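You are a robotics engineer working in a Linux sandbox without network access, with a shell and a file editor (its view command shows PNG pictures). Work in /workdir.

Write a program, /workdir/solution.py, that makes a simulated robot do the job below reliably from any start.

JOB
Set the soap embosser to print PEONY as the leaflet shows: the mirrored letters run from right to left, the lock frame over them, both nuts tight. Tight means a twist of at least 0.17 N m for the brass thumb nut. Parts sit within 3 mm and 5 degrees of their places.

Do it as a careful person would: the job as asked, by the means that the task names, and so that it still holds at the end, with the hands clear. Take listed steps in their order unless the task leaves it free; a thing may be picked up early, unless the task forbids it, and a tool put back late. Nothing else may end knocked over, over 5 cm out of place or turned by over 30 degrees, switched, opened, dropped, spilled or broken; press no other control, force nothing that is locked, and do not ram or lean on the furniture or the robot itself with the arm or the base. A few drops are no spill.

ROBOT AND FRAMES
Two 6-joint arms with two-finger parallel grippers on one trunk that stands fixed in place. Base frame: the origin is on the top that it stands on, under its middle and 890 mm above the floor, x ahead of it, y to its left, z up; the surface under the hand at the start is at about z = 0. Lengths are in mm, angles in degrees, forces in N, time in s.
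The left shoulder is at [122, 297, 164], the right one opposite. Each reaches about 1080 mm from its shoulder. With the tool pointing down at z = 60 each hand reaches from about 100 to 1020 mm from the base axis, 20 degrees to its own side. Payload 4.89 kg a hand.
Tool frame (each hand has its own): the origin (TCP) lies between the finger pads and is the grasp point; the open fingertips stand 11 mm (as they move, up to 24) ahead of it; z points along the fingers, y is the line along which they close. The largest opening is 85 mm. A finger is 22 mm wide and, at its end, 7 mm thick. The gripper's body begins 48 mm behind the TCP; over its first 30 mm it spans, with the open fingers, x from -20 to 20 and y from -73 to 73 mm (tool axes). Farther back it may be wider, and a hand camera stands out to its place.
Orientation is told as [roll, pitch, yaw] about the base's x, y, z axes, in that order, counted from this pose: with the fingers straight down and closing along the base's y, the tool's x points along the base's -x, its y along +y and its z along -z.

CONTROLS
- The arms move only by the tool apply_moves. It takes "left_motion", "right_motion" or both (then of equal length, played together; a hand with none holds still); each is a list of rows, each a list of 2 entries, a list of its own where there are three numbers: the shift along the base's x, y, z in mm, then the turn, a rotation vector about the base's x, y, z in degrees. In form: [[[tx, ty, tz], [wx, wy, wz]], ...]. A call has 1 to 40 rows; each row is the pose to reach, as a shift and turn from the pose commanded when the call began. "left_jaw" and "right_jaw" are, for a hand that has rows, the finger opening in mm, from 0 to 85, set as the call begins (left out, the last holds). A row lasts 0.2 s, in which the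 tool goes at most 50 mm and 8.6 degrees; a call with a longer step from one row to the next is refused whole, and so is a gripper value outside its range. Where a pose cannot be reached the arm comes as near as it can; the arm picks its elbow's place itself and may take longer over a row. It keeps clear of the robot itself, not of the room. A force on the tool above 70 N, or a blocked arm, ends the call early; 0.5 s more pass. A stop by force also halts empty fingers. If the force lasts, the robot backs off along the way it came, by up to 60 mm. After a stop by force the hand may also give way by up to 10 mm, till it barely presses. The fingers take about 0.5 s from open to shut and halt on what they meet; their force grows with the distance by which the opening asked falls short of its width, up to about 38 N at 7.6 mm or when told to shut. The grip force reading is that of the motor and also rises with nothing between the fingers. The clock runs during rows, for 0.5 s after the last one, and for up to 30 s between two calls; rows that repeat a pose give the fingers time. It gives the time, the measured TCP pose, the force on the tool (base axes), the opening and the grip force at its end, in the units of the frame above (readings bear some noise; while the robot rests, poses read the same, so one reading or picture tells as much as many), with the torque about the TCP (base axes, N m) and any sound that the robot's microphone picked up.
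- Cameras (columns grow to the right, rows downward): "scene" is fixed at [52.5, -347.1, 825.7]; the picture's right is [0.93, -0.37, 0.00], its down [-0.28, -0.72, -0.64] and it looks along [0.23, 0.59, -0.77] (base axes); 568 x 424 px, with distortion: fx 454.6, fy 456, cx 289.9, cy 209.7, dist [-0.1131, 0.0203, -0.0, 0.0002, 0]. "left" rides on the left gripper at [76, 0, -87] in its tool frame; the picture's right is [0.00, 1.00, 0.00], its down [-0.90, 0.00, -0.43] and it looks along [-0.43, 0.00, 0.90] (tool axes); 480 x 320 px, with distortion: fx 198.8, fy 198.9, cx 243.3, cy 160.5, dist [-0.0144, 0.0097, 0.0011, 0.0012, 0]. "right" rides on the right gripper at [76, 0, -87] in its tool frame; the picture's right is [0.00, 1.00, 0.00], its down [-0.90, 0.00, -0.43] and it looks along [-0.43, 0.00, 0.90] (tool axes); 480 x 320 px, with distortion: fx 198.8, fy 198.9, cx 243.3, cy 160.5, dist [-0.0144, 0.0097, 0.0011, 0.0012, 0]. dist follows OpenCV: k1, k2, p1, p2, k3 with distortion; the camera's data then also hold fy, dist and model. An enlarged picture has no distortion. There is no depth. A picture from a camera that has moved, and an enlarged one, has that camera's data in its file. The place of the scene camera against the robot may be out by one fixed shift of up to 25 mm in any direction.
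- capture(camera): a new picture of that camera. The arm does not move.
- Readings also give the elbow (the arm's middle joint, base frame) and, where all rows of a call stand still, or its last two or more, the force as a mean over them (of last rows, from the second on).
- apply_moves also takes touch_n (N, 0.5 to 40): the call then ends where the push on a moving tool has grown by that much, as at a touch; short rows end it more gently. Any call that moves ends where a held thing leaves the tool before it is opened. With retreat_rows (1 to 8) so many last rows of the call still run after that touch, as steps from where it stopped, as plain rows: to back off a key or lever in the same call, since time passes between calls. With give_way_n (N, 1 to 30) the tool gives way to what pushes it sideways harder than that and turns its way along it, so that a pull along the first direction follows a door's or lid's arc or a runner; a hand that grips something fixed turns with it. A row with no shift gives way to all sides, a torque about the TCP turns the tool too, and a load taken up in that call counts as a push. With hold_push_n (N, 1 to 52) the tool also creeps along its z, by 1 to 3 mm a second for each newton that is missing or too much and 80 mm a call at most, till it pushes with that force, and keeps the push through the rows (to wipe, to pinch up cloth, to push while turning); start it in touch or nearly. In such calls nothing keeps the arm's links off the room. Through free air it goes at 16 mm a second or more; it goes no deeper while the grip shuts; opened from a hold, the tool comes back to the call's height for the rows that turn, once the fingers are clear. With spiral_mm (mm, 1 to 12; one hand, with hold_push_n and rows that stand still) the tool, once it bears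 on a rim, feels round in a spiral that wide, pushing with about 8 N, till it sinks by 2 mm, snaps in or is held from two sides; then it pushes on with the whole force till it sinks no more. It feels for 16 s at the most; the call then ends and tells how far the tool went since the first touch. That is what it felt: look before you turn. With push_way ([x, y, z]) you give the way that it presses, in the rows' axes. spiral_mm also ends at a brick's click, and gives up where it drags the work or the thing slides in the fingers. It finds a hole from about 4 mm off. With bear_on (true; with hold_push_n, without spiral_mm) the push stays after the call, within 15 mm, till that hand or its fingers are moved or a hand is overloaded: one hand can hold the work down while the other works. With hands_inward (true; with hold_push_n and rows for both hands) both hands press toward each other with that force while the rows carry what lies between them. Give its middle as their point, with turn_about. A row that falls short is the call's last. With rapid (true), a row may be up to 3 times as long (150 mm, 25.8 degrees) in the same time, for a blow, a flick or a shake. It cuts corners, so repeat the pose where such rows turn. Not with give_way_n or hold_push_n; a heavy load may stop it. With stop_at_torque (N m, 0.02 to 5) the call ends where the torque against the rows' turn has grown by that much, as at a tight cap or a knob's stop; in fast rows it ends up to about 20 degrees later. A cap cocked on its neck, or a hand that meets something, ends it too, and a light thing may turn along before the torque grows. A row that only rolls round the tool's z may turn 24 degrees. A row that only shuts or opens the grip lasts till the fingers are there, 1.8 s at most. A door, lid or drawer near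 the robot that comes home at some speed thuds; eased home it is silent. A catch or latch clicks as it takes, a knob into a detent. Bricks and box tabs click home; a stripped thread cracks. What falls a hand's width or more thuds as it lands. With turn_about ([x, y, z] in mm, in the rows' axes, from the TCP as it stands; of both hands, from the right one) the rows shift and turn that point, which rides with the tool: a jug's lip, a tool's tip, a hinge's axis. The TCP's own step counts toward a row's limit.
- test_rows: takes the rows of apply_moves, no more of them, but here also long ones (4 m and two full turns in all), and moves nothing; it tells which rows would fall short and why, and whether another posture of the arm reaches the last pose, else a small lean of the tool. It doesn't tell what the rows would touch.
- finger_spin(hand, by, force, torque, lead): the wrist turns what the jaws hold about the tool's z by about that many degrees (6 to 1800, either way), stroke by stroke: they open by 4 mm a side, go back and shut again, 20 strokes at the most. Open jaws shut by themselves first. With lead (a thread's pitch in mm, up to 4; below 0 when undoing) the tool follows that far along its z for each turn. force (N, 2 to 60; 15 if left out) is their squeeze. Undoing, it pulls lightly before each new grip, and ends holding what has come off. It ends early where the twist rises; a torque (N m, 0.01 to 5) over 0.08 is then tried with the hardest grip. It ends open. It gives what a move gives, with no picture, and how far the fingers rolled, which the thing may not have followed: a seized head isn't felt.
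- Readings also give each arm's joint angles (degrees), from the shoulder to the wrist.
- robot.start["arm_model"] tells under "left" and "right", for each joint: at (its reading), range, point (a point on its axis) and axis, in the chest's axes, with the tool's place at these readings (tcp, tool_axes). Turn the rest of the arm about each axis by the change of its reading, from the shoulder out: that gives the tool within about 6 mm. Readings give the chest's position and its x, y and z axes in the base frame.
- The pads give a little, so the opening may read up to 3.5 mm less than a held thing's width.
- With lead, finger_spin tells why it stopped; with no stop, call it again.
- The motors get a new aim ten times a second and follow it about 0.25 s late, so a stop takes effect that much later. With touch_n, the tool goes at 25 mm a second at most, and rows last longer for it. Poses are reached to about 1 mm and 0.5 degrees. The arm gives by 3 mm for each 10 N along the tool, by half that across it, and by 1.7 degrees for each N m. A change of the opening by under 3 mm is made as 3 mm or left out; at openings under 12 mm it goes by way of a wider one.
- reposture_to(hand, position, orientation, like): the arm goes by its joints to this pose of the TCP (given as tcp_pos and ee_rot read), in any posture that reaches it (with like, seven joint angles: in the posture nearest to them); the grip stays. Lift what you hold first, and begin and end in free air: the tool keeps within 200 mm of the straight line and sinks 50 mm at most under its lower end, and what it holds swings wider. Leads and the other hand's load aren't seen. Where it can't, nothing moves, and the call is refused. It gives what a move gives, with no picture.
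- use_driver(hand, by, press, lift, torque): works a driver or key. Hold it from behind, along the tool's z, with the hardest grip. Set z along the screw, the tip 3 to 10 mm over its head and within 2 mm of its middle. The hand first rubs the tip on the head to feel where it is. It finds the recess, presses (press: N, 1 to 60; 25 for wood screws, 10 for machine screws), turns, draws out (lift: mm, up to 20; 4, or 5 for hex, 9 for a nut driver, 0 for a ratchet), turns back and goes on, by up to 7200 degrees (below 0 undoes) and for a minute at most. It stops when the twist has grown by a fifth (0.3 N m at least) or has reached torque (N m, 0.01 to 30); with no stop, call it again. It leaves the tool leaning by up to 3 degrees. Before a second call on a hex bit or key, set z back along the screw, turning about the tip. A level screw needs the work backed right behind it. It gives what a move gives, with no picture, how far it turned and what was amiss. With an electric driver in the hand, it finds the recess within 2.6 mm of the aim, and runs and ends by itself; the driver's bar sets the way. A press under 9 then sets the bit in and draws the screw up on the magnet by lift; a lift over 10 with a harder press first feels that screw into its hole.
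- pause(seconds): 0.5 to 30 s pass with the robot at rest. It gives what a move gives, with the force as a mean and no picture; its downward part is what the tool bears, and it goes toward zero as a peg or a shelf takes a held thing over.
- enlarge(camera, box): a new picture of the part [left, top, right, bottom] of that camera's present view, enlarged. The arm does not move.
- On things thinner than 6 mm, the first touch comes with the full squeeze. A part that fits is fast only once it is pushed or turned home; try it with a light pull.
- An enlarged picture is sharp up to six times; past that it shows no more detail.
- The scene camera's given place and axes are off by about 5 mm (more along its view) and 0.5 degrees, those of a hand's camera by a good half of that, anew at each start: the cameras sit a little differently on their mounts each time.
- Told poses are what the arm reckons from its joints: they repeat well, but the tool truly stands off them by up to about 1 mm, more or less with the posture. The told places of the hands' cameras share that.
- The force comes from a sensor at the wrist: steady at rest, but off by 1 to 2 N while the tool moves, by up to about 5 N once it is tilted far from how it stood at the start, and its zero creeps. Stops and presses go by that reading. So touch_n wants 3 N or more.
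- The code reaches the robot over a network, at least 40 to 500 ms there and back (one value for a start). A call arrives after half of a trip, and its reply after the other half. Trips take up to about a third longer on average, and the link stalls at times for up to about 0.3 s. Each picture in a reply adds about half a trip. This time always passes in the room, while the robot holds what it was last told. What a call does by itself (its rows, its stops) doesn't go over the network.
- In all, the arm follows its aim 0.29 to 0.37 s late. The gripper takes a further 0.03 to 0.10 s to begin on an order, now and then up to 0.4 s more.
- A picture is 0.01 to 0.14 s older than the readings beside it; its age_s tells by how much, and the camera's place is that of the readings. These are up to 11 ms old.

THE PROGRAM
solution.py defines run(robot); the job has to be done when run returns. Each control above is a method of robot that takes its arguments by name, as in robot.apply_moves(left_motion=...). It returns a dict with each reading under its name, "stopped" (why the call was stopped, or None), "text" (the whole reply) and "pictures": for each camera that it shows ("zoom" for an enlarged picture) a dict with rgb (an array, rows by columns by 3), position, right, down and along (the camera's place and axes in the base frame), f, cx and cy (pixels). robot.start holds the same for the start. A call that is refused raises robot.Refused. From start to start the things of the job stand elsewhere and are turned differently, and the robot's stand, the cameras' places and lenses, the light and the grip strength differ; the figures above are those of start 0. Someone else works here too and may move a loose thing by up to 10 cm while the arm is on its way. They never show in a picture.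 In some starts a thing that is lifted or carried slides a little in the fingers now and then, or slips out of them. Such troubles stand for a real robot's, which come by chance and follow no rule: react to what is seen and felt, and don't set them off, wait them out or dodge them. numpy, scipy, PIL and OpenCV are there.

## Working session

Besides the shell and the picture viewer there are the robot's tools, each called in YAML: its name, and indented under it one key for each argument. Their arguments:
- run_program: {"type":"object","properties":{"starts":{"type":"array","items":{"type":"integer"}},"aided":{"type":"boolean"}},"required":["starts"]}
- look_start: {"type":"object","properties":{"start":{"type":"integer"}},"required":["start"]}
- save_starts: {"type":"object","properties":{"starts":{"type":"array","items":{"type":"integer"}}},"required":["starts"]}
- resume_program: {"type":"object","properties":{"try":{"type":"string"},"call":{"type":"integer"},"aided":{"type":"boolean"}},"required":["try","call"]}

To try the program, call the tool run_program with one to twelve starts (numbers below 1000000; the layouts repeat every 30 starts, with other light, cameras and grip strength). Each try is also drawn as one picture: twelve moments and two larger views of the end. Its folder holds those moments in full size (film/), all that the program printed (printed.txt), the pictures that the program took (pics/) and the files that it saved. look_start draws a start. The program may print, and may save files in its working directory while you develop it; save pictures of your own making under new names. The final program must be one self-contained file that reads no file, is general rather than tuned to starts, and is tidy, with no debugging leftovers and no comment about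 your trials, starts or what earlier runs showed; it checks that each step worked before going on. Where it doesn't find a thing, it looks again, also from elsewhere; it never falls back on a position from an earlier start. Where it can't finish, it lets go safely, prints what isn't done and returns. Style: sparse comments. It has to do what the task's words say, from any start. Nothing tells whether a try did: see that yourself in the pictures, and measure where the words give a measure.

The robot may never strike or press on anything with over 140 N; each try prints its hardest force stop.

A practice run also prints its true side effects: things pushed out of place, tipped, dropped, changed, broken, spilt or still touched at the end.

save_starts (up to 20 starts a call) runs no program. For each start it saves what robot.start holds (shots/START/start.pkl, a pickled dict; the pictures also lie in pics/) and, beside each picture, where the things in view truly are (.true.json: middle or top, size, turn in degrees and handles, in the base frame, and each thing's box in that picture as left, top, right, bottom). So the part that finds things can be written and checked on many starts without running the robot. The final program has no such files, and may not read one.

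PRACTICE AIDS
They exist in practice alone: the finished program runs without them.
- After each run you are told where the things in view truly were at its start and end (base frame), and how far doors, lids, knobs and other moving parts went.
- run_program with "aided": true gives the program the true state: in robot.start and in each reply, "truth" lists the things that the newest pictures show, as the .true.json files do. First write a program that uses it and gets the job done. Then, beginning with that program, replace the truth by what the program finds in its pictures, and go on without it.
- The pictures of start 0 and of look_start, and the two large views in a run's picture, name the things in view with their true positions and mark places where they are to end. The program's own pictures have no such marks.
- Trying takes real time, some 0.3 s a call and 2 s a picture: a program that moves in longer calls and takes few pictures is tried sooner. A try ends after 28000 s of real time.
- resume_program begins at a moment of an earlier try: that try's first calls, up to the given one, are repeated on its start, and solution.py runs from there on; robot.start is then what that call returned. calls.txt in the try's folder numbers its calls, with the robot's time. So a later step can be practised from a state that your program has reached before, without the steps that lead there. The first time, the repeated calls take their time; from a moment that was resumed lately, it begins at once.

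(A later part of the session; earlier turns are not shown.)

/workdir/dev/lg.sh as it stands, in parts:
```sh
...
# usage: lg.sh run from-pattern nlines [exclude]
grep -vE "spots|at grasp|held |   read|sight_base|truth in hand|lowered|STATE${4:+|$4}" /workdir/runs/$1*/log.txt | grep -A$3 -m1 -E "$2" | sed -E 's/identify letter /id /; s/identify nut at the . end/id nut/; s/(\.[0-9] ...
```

run_program:
  starts: [5,6,8,10,15,19,11,29]

```text
start 5: the program ran to its end; ended at 1247 s after 398 calls; force stops 0; side effects: none; picture: runs/036_start5/film.png
truly, at the start (base frame, mm): embosser base middle [311.0, 97.0, 18.0], turned -95.0 degrees; letter p block middle [351.0, 268.0, 21.0], turned -90.0 degrees; letter e block middle [268.0, 362.0, 21.0], turned -92.0 degrees; letter o block middle [271.0, 266.0, 21.0], turned -90.0 degrees; letter n block middle [328.0, 411.0, 21.0], turned -142.0 degrees; letter y block middle [360.0, 312.0, 21.0], turned -10.0 degrees; lock frame middle [355.0, -199.0, 19.0], turned -95.0 degrees; brass thumb nut middle [262.0, -231.0, 16.0], turned -95.0 degrees; soap loaf middle [579.0, -111.0, 49.0], turned 14.0 degrees; soap loaf middle [608.0, -204.0, 49.0], turned 14.0 degrees; soap embosser leaflet middle [576.0, 226.0, 133.0], turned -95.0 degrees; lock frame board middle [315.0, -196.0, 8.0], turned -95.0 degrees; letter t block middle [348.0, 364.0, 21.0], turned -92.0 degrees; sponge middle [550.0, 780.0, 16.0]; letter board middle [309.0, 339.0, 4.0], turned -88.0 degrees
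truly, at the end (base frame, mm): embosser base middle [311.0, 97.0, 18.0], turned -95.0 degrees; letter p block middle [346.0, 457.0, 7.0], turned 79.0 degrees; letter e block middle [268.0, 362.0, 21.0], turned -92.0 degrees; letter o block middle [271.0, 266.0, 21.0], turned -90.0 degrees; letter n block middle [328.0, 411.0, 21.0], turned -142.0 degrees; letter y block middle [360.0, 312.0, 21.0], turned -10.0 degrees; lock frame middle [355.0, -199.0, 19.0], turned -95.0 degrees; brass thumb nut middle [272.0, -129.0, 16.0], turned -78.0 degrees; brass thumb nut middle [262.0, -231.0, 16.0], turned -95.0 degrees
While setting the letter P: it is not where it was
While setting the letter P: dropped on purpose
While setting the letter P: it is not where it was
While setting the letter P: the fingers met something on the way down
While setting the letter P: it was not found
While setting the letter P: it was not found
Not done: setting the letter P; setting the letter E; setting the letter O; setting the letter N; setting the letter Y; laying the lock frame; starting the nut at the P end; starting the nut at the Y end; tightening the nut at the P end; tightening the nut at the Y end

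start 6: the program ran to its end; ended at 1008 s after 359 calls; force stops 0; side effects: none; picture: runs/036_start6/film.png
truly, at the start (base frame, mm): embosser base middle [290.0, 40.0, 18.0], turned -80.0 degrees; letter p block middle [354.0, 229.0, 21.0], turned -84.0 degrees; letter e block middle [292.0, 370.0, 21.0], turned -15.0 degrees; letter o block middle [275.0, 217.0, 21.0], turned -84.0 degrees; letter n block middle [333.0, 371.0, 21.0], turned -79.0 degrees; letter y block middle [349.0, 291.0, 21.0], turned 96.0 degrees; lock frame middle [362.0, -252.0, 19.0], turned -85.0 degrees; brass thumb nut middle [276.0, -205.0, 16.0], turned -27.0 degrees; brass thumb nut middle [321.0, -321.0, 16.0], turned -169.0 degrees; soap embosser leaflet middle [555.0, 173.0, 133.0], turned -92.0 degrees; soap loaf middle [579.0, -161.0, 49.0], turned 14.0 degrees; letter t block middle [340.0, 324.0, 21.0], turned -86.0 degrees; soap loaf middle [608.0, -254.0, 49.0], turned 14.0 degrees; letter board middle [304.0, 294.0, 4.0], turned -82.0 degrees; letter l block middle [268.0, 265.0, 21.0], turned -80.0 degrees; letter m block middle [254.0, 360.0, 21.0], turned -79.0 degrees
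truly, at the end (base frame, mm): embosser base middle [287.0, 39.0, 18.0], turned -80.0 degrees; letter p block middle [294.0, 6.0, 27.0], turned -80.0 degrees; letter e block middle [290.0, 22.0, 27.0], turned -80.0 degrees; letter o block middle [288.0, 39.0, 27.0], turned -80.0 degrees; letter n block middle [284.0, 55.0, 27.0], turned 100.0 degrees; letter y block middle [282.0, 72.0, 27.0], turned -80.0 degrees; lock frame middle [288.0, 38.0, 25.0], turned 100.0 degrees; brass thumb nut middle [301.0, -38.0, 36.0], turned -179.0 degrees; brass thumb nut middle [274.0, 116.0, 37.0], turned 104.0 degrees
truly, parts that move: soap box flap turns from 0 (shut) to 135 (open) degrees: 135 at the start, 135 to 135 on the way, 135 at the end
While setting the letter E: dropped on purpose
While setting the letter E: it is not where it was
While laying the lock frame: dropped on purpose
While starting the nut at the P end: dropped on purpose
While starting the nut at the Y end: dropped on purpose
The embosser is set to PEONY and both nuts are tight.

start 8: the program ran to its end; ended at 1039 s after 420 calls; force stops 0; side effects: none; picture: runs/036_start8/film.png
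truly, at the start (base frame, mm): embosser base middle [295.0, 55.0, 18.0], turned 110.0 degrees; letter p block middle [349.0, 216.0, 21.0], turned -98.0 degrees; letter e block middle [314.0, 256.0, 21.0], turned -15.0 degrees; letter o block middle [249.0, 228.0, 21.0], turned 119.0 degrees; letter n block middle [297.0, 313.0, 21.0], turned 102.0 degrees; letter y block middle [354.0, 264.0, 21.0], turned -94.0 degrees; lock frame middle [357.0, -230.0, 19.0], turned -91.0 degrees; brass thumb nut middle [287.0, -177.0, 16.0], turned -122.0 degrees; brass thumb nut middle [276.0, -295.0, 16.0], turned -34.0 degrees; soap embosser leaflet middle [565.0, 150.0, 133.0], turned -90.0 degrees; soap loaf middle [579.0, -161.0, 49.0], turned 14.0 degrees; soap loaf middle [608.0, -254.0, 49.0], turned 14.0 degrees; letter t block middle [358.0, 311.0, 21.0], turned -100.0 degrees; letter board middle [316.0, 291.0, 4.0], turned -96.0 degrees; letter l block middle [274.0, 272.0, 21.0], turned -94.0 degrees; lock frame board middle [317.0, -230.0, 8.0], turned -91.0 degrees
truly, at the end (base frame, mm): embosser base middle [295.0, 55.0, 18.0], turned 110.0 degrees; letter p block middle [306.0, 23.0, 27.0], turned -70.0 degrees; letter e block middle [301.0, 39.0, 27.0], turned -70.0 degrees; letter o block middle [252.0, 176.0, 7.0], turned -53.0 degrees; letter n block middle [297.0, 314.0, 21.0], turned 102.0 degrees; letter y block middle [354.0, 264.0, 21.0], turned -94.0 degrees; lock frame middle [357.0, -230.0, 19.0], turned -91.0 degrees; brass thumb nut middle [287.0, -177.0, 16.0], turned -122.0 degrees; brass thumb nut middle [276.0, -295.0, 16.0], turned -34.0 degrees
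truly, parts that move: soap box flap turns from 0 (shut) to 135 (open) degrees: 135 at the start, 135 to 135 on the way, 135 at the end
While setting the letter O: dropped on purpose
While setting the letter O: it is not where it was
While setting the letter O: the fingers met something on the way down
While setting the letter O: it is not where it was
While setting the letter O: it is out of reach
While setting the letter O: it was not found
While setting the letter O: the fingers met something on the way down
Not done: setting the letter O; setting the letter N; setting the letter Y; laying the lock frame; starting the nut at the P end; starting the nut at the Y end; tightening the nut at the P end; tightening the nut at the Y end

start 10: the program ran to its end; ended at 429 s after 281 calls; force stops 0; side effects: none; picture: runs/036_start10/film.png
truly, at the start (base frame, mm): embosser base middle [263.0, 21.0, 18.0], turned -127.0 degrees; letter p block middle [308.0, 228.0, 21.0], turned 25.0 degrees; letter e block middle [297.0, 267.0, 21.0], turned -97.0 degrees; letter o block middle [250.0, 219.0, 21.0], turned -93.0 degrees; letter n block middle [300.0, 341.0, 21.0], turned -4.0 degrees; letter y block middle [346.0, 273.0, 21.0], turned -56.0 degrees; lock frame middle [346.0, -267.0, 19.0], turned -90.0 degrees; brass thumb nut middle [256.0, -226.0, 16.0], turned -90.0 degrees; brass thumb nut middle [256.0, -287.0, 16.0], turned 119.0 degrees; soap loaf middle [608.0, -254.0, 49.0], turned 14.0 degrees; soap loaf middle [579.0, -161.0, 49.0], turned 14.0 degrees; soap embosser leaflet middle [567.0, 168.0, 133.0], turned -84.0 degrees; scrap tub middle [650.0, -490.0, 40.0], turned -87.0 degrees; soap crumb middle [631.0, -465.0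, 6.0], turned 70.0 degrees; soap crumb middle [620.0, -495.0, 6.0], turned 150.0 degrees; soap box flap middle [554.0, -648.0, 117.0], turned to 135.0 degrees (shut 0.0, open 135.0)
truly, at the end (base frame, mm): embosser base middle [263.0, 21.0, 18.0], turned -127.0 degrees; letter p block middle [243.0, -6.0, 27.0], turned -127.0 degrees; letter e block middle [254.0, 8.0, 27.0], turned -127.0 degrees; letter o block middle [263.0, 21.0, 27.0], turned -126.0 degrees; letter n block middle [273.0, 35.0, 27.0], turned 53.0 degrees; letter y block middle [284.0, 48.0, 27.0], turned -127.0 degrees; lock frame middle [291.0, -267.0, 12.0], turned -90.0 degrees; brass thumb nut middle [256.0, -226.0, 16.0], turned -90.0 degrees; brass thumb nut middle [256.0, -287.0, 16.0], turned 118.0 degrees
truly, parts that move: soap box flap turns from 0 (shut) to 135 (open) degrees: 135 at the start, 135 to 135 on the way, 135 at the end
While setting the letter E: dropped on purpose
While laying the lock frame: dropped on purpose
While laying the lock frame: the fingers met something on the way down
While laying the lock frame: it is out of reach
While laying the lock frame: the fingers met something on the way down
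While laying the lock frame: it is out of reach
While laying the lock frame: the fingers met something on the way down
While laying the lock frame: it is out of reach
While laying the lock frame: the fingers met something on the way down
While laying the lock frame: it is out of reach
Not done: laying the lock frame; starting the nut at the P end; starting the nut at the Y end; tightening the nut at the P end; tightening the nut at the Y end

start 15: the program ran to its end; ended at 1241 s after 465 calls; force stops 0; side effects: none; picture: runs/036_start15/film.png
truly, at the start (base frame, mm): embosser base middle [345.0, -12.0, 18.0], turned -107.0 degrees; letter p block middle [302.0, 351.0, 21.0], turned -21.0 degrees; letter e block middle [258.0, 310.0, 21.0], turned -143.0 degrees; letter o block middle [265.0, 223.0, 21.0], turned -92.0 degrees; letter n block middle [362.0, 275.0, 21.0], turned -68.0 degrees; letter y block middle [307.0, 228.0, 21.0], turned 130.0 degrees; lock frame middle [355.0, -261.0, 19.0], turned -100.0 degrees; brass thumb nut middle [301.0, -216.0, 16.0], turned 100.0 degrees; brass thumb nut middle [276.0, -314.0, 16.0], turned 137.0 degrees; soap embosser leaflet middle [573.0, 165.0, 133.0], turned -94.0 degrees; soap loaf middle [608.0, -254.0, 49.0], turned 14.0 degrees; soap loaf middle [579.0, -161.0, 49.0], turned 14.0 degrees; letter t block middle [345.0, 319.0, 21.0], turned -94.0 degrees; scrap tub middle [650.0, -490.0, 40.0], turned -87.0 degrees; letter board middle [305.0, 295.0, 4.0], turned -90.0 degrees; lock frame board middle [315.0, -254.0, 8.0], turned -100.0 degrees
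truly, at the end (base frame, mm): embosser base middle [345.0, -12.0, 18.0], turned -107.0 degrees; letter p block middle [335.0, -44.0, 27.0], turned -106.0 degrees; letter e block middle [341.0, -28.0, 27.0], turned -106.0 degrees; letter o block middle [346.0, -11.0, 27.0], turned -106.0 degrees; letter n block middle [435.0, 141.0, 11.0], turned -87.0 degrees; letter y block middle [307.0, 228.0, 21.0], turned 130.0 degrees; lock frame middle [355.0, -261.0, 19.0], turned -100.0 degrees; brass thumb nut middle [301.0, -216.0, 16.0], turned 100.0 degrees; brass thumb nut middle [276.0, -314.0, 16.0], turned 137.0 degrees
truly, parts that move: soap box flap turns from 0 (shut) to 135 (open) degrees: 135 at the start, 135 to 135 on the way, 135 at the end
While setting the letter O: dropped on purpose
While setting the letter N: dropped on purpose
While setting the letter N: it is not where it was
While setting the letter N: it is not where it was
While setting the letter N: the fingers met something on the way down
While setting the letter N: it is out of reach
While setting the letter N: it was not found
While setting the letter N: the fingers met something on the way down
Not done: setting the letter N; setting the letter Y; laying the lock frame; starting the nut at the P end; starting the nut at the Y end; tightening the nut at the P end; tightening the nut at the Y end

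start 19: the program ran to its end; ended at 1264 s after 459 calls; force stops 0; side effects: wire rack was pushed out of place; picture: runs/036_start19/film.png
truly, at the start (base frame, mm): embosser base middle [288.0, -79.0, 18.0], turned -156.0 degrees; letter p block middle [303.0, 142.0, 21.0], turned -169.0 degrees; letter e block middle [341.0, 249.0, 21.0], turned -170.0 degrees; letter o block middle [354.0, 129.0, 21.0], turned -99.0 degrees; letter n block middle [307.0, 217.0, 21.0], turned -21.0 degrees; letter y block middle [348.0, 162.0, 21.0], turned -87.0 degrees; lock frame middle [353.0, -352.0, 19.0], turned -94.0 degrees; brass thumb nut middle [263.0, -279.0, 16.0], turned -82.0 degrees; brass thumb nut middle [271.0, -412.0, 16.0], turned 83.0 degrees; soap embosser leaflet middle [583.0, 51.0, 133.0], turned -99.0 degrees; soap loaf middle [608.0, -354.0, 49.0], turned 14.0 degrees; soap loaf middle [579.0, -261.0, 49.0], turned 14.0 degrees; letter t block middle [348.0, 210.0, 21.0], turned -93.0 degrees; scrap tub middle [650.0, -590.0, 40.0], turned -87.0 degrees; soap box flap middle [555.0, -748.0, 117.0], turned to 135.0 degrees (shut 0.0, open 135.0); letter board middle [308.0, 186.0, 4.0], turned -89.0 degrees
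truly, at the end (base frame, mm): embosser base middle [288.0, -79.0, 18.0], turned -156.0 degrees; letter p block middle [257.0, -93.0, 27.0], turned -157.0 degrees; letter e block middle [273.0, -86.0, 27.0], turned -156.0 degrees; letter o block middle [347.0, 125.0, 21.0], turned -101.0 degrees; letter n block middle [309.0, 231.0, 15.0], turned 125.0 degrees; letter y block middle [346.0, 161.0, 21.0], turned -88.0 degrees; lock frame middle [353.0, -352.0, 19.0], turned -94.0 degrees; brass thumb nut middle [263.0, -279.0, 16.0], turned -82.0 degrees; brass thumb nut middle [271.0, -412.0, 16.0], turned 83.0 degrees
truly, parts that move: soap box flap turns from 0 (shut) to 135 (open) degrees: 135 at the start, 135 to 135 on the way, 135 at the end
While setting the letter E: dropped on purpose
While setting the letter E: it was not found
While setting the letter E: it was not found
While setting the letter E: it slipped out of the fingers
While setting the letter O: the fingers met something on the way down
While setting the letter O: the fingers met something on the way down
While setting the letter O: it is out of reach
While setting the letter O: the fingers met something on the way down
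While setting the letter O: the fingers met something on the way down
While setting the letter O: it is out of reach
While setting the letter O: the fingers met something on the way down
While setting the letter O: the fingers met something on the way down
While setting the letter O: it is out of reach
Not done: setting the letter O; setting the letter N; setting the letter Y; laying the lock frame; starting the nut at the P end; starting the nut at the Y end; tightening the nut at the P end; tightening the nut at the Y end

start 11: the program ran to its end; ended at 1161 s after 503 calls; force stops 0; side effects: none; picture: runs/036_start11/film.png
truly, at the start (base frame, mm): embosser base middle [273.0, 184.0, 18.0], turned 173.0 degrees; letter p block middle [337.0, 331.0, 21.0], turned 75.0 degrees; letter e block middle [265.0, 419.0, 21.0], turned -94.0 degrees; letter o block middle [265.0, 323.0, 21.0], turned -92.0 degrees; letter n block middle [345.0, 467.0, 21.0], turned -87.0 degrees; letter y block middle [356.0, 379.0, 21.0], turned -121.0 degrees; lock frame middle [354.0, -144.0, 19.0], turned -86.0 degrees; brass thumb nut middle [259.0, -82.0, 16.0], turned 77.0 degrees; brass thumb nut middle [290.0, -153.0, 16.0], turned -95.0 degrees; soap embosser leaflet middle [551.0, 294.0, 133.0], turned -90.0 degrees; letter t block middle [345.0, 419.0, 21.0], turned -94.0 degrees; soap loaf middle [579.0, -61.0, 49.0], turned 14.0 degrees; letter m block middle [265.0, 467.0, 21.0], turned -87.0 degrees; letter board middle [305.0, 395.0, 4.0], turned -90.0 degrees; letter l block middle [265.0, 371.0, 21.0], turned -88.0 degrees; lock frame board middle [314.0, -147.0, 8.0], turned -86.0 degrees
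truly, at the end (base frame, mm): embosser base middle [272.0, 185.0, 18.0], turned 172.0 degrees; letter p block middle [306.0, 181.0, 27.0], turned -8.0 degrees; letter e block middle [289.0, 183.0, 27.0], turned -8.0 degrees; letter o block middle [272.0, 185.0, 27.0], turned 172.0 degrees; letter n block middle [255.0, 187.0, 27.0], turned 172.0 degrees; letter y block middle [239.0, 190.0, 27.0], turned -8.0 degrees; lock frame middle [273.0, 186.0, 25.0], turned -8.0 degrees; brass thumb nut middle [195.0, 196.0, 37.0], turned 52.0 degrees; brass thumb nut middle [349.0, 174.0, 36.0], turned 72.0 degrees
truly, parts that move: soap box flap turns from 0 (shut) to 135 (open) degrees: 135 at the start, 135 to 135 on the way, 135 at the end
While setting the letter P: dropped on purpose
While setting the letter N: dropped on purpose
While laying the lock frame: dropped on purpose
While starting the nut at the P end: dropped on purpose
While starting the nut at the P end: it slipped out of the fingers
While starting the nut at the P end: the fingers met something on the way down
While starting the nut at the Y end: dropped on purpose
While starting the nut at the Y end: the right arm did not get there: None
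The embosser is set to PEONY and both nuts are tight.

start 29: the program ran to its end; ended at 1165 s after 370 calls; force stops 0; side effects: none; picture: runs/036_start29/film.png
truly, at the start (base frame, mm): embosser base middle [309.0, -48.0, 18.0], turned -127.0 degrees; letter p block middle [362.0, 122.0, 21.0], turned -14.0 degrees; letter e block middle [294.0, 213.0, 21.0], turned 43.0 degrees; letter o block middle [295.0, 124.0, 21.0], turned -29.0 degrees; letter n block middle [332.0, 272.0, 21.0], turned -83.0 degrees; letter y block middle [339.0, 177.0, 21.0], turned -84.0 degrees; lock frame middle [352.0, -350.0, 19.0], turned -91.0 degrees; brass thumb nut middle [263.0, -308.0, 16.0], turned -91.0 degrees; brass thumb nut middle [261.0, -388.0, 16.0], turned -91.0 degrees; soap embosser leaflet middle [556.0, 49.0, 133.0], turned -90.0 degrees; soap loaf middle [579.0, -261.0, 49.0], turned 14.0 degrees; letter t block middle [336.0, 224.0, 21.0], turned -90.0 degrees; soap loaf middle [608.0, -354.0, 49.0], turned 14.0 degrees; letter board middle [298.0, 198.0, 4.0], turned -86.0 degrees; letter l block middle [259.0, 171.0, 21.0], turned -84.0 degrees; lock frame board middle [312.0, -349.0, 8.0], turned -91.0 degrees
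truly, at the end (base frame, mm): embosser base middle [309.0, -48.0, 18.0], turned -127.0 degrees; letter p block middle [422.0, 56.0, 7.0], turned 58.0 degrees; letter e block middle [294.0, 213.0, 21.0], turned 43.0 degrees; letter o block middle [295.0, 124.0, 21.0], turned -29.0 degrees; letter n block middle [332.0, 272.0, 21.0], turned -83.0 degrees; letter y block middle [339.0, 177.0, 21.0], turned -84.0 degrees; lock frame middle [352.0, -350.0, 19.0], turned -91.0 degrees; brass thumb nut middle [263.0, -308.0, 16.0], turned -91.0 degrees; brass thumb nut middle [261.0, -388.0, 16.0], turned -91.0 degrees
truly, parts that move: soap box flap turns from 0 (shut) to 135 (open) degrees: 135 at the start, 135 to 135 on the way, 135 at the end
While setting the letter P: dropped on purpose
While setting the letter P: it is not where it was
While setting the letter P: it was not found
While setting the letter P: it was not found
While setting the letter P: it was not found
Not done: setting the letter P; setting the letter E; setting the letter O; setting the letter N; setting the letter Y; laying the lock frame; starting the nut at the P end; starting the nut at the Y end; tightening the nut at the P end; tightening the nut at the Y end
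```

```bash
cd /workdir; for r in 5 8 15 29; do echo == $r; grep -E "DROP|TRUTH|TROUBLE|\] grip|set down|hover" runs/036_start$r/log.txt | tail -n +1 | sed -E 's/(\.[0-9])[0-9]([ >])/\1\2/g; s/ -?0\.0 -?0\.0>/>/g; s/ -?0\.0>/>/g; s/^\[([0-9]+) [0-9]+s /[\1 /' | cut -c1-120 | awk '/DROP/{n=0} {a[n++]=$0} END{for(i=0;i<n&&i<18;i++)print a[i]}'; done
```

```text
== 5
[47 p21] DROP letter P 0 <-194.3 -11.4 50.3 | 1.3 -0.1 -0.2>
[49 p22] TROUBLE dropped on purpose
[63 p33] grip right 3.1 <344.6 309.9 45.6 | -9.8 -25.0> <218.0 120.0 37.1 | 90.0 60.0>
[65 p34] hover <362.1 307.3 0.0 | -8.7> 0.00
[65 p34] TROUBLE it is not where it was
[122 p77] grip right 8.0 <312.6 319.1 35.4 | -74.7 -25.0> <348.0 464.8 38.9 | -90.0 60.0>
[124 p78] hover <317.6 304.8 8.1 | -74.7> 0.95
[132 p78] set down <349.3 492.8 31.9 | -83.3 85.4 6.8> 19.30
[178 p110] grip left 2.4 <340.6 442.4 27.4 | 78.4 -25.0> <334.0 289.1 38.9 | 90.0 60.0>
[180 p111] hover <344.6 457.2 -0.0 | 78.6> 0.81
[182 p111] TROUBLE the fingers met something on the way down
[280 p194] TROUBLE it was not found
[391 p290] TROUBLE it was not found
== 8
[84 p29] DROP letter O 3 <-106.8 10.5 49.9 | 6.0 -0.1 0.2>
[86 p30] TROUBLE dropped on purpose
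[122 p62] grip left 2.5 <272.8 196.1 51.9 | -141.5 -25.0> <344.0 373.4 35.8 | 90.0 60.0>
[124 p63] hover <273.5 193.9 20.0 | -138.8> 0.00
[124 p63] TROUBLE it is not where it was
[135 p71] grip right 3.2 <247.2 187.8 35.4 | -52.4 -25.0> <192.0 84.1 38.9 | 90.0 60.0>
[137 p72] hover <253.5 174.9 -0.0 | -52.7> 0.93
[139 p73] hover <253.7 174.9 -0.0 | -52.7> 0.95
[141 p73] TROUBLE the fingers met something on the way down
[197 p117] grip left 2.5 <246.4 166.9 37.6 | 38.0 -25.0> <338.0 196.2 37.1 | -90.0 60.0>
[199 p118] hover <231.3 162.7 20.0 | 131.7> 0.45
[199 p118] TROUBLE it is not where it was
[211 p127] TROUBLE it is out of reach
[319 p221] TROUBLE it was not found
[403 p292] grip right 3.1 <245.3 187.6 27.4 | -52.1 -25.0> <192.0 70.3 38.9 | 90.0 60.0>
[405 p293] hover <253.7 174.7 0.0 | -52.6> 0.95
[408 p293] TROUBLE the fingers met something on the way down
== 15
[157 p54] DROP letter N 5 <-147.1 -32.2 50.7 | 19.3 -0.2 0.3>
[159 p55] TROUBLE dropped on purpose
[181 p73] grip right 0.8 <331.9 -14.7 35.4 | -16.8 -25.0> <204.0 -36.1 38.9 | 90.0 60.0>
[183 p74] hover <341.4 -15.3 19.9 | -21.0> 0.00
[183 p74] TROUBLE it is not where it was
[193 p81] grip right 1.2 <344.9 5.3 51.9 | -102.3 -25.0> <254.0 45.8 35.8 | 90.0 60.0>
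[195 p82] hover <337.6 -19.5 0.0 | -106.6> 0.00
[195 p82] TROUBLE it is not where it was
[231 p113] grip left 7.9 <443.1 141.7 39.9 | -179.5 -25.0> <236.0 139.9 35.8 | -90.0 60.0>
[233 p114] hover <434.2 139.6 0.0 | -176.3> 0.91
[235 p115] hover <434.3 139.6 -0.0 | -176.6> 0.84
[237 p115] TROUBLE the fingers met something on the way down
[266 p140] TROUBLE it is out of reach
[377 p234] TROUBLE it was not found
[445 p292] grip left 7.3 <446.8 140.1 31.9 | -177.8 -25.0> <232.0 3.9 35.8 | -90.0 60.0>
[447 p293] hover <434.0 139.7 -0.0 | -176.6> 0.83
[449 p293] TROUBLE the fingers met something on the way down
== 29
[38 p15] DROP letter P 6 <-133.3 -49.6 49.6 | 94.0>
[40 p16] TROUBLE dropped on purpose
[50 p24] grip left 1.9 <386.1 59.8 27.3 | 57.9 -25.0> <190.0 34.6 38.9 | -90.0 60.0>
[52 p25] hover <383.7 56.7 20.0 | 56.4> 0.00
[52 p25] TROUBLE it is not where it was
[174 p129] TROUBLE it was not found
[270 p212] TROUBLE it was not found
[366 p294] TROUBLE it was not found
```

```bash
cd /workdir; ls; ls dev; wc -l dev/p*.py; cat build.py
```

```text
build.py
dev
dev_bak1
dev_bak2
dev_bak3
lay.py
mont.py
pics
runs
shots
solution.py
start0
cal6.pkl
clear.py
core0.py
e1.py
e2.py
e3.py
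e4.py
e5.py
holds.py
lg.sh
m1.py
m2.py
m3.py
m4.py
off.py
p1_model.py
p2_vision.py
p3_hand.py
p4_job.py
p5_debug.py
sh.py
show.py
t1.py
t2.py
t3.py
t4.py
t5.py
t6.py
t7.py
t8.py
t9.py
v0.py
x_dead.py
x_drop.py
x_reach.py
x_res.py
x_side.py
x_tq.py
  279 dev/p1_model.py
  271 dev/p2_vision.py
  166 dev/p3_hand.py
  634 dev/p4_job.py
   63 dev/p5_debug.py
 1413 total
import re,sys
final='final' in sys.argv
src=''.join(open(f'/workdir/dev/{p}.py').read().rstrip('\n')+'\n\n' for p in ('p1_model','p2_vision','p3_hand','p4_job')).rstrip('\n')+'\n'
if final: src=re.sub(r'^ *#D .*\n','',src,flags=re.M)
else:
    src=re.sub(r'^( *)#D ',r'\1',src,flags=re.M)+open('/workdir/dev/p5_debug.py').read()
    for f in sys.argv[1:]: src+='\n'+open(f).read()
compile(src,'solution.py','exec')
open('/workdir/solution.py','w').write(src); print(len(src.split('\n')),'lines')
```

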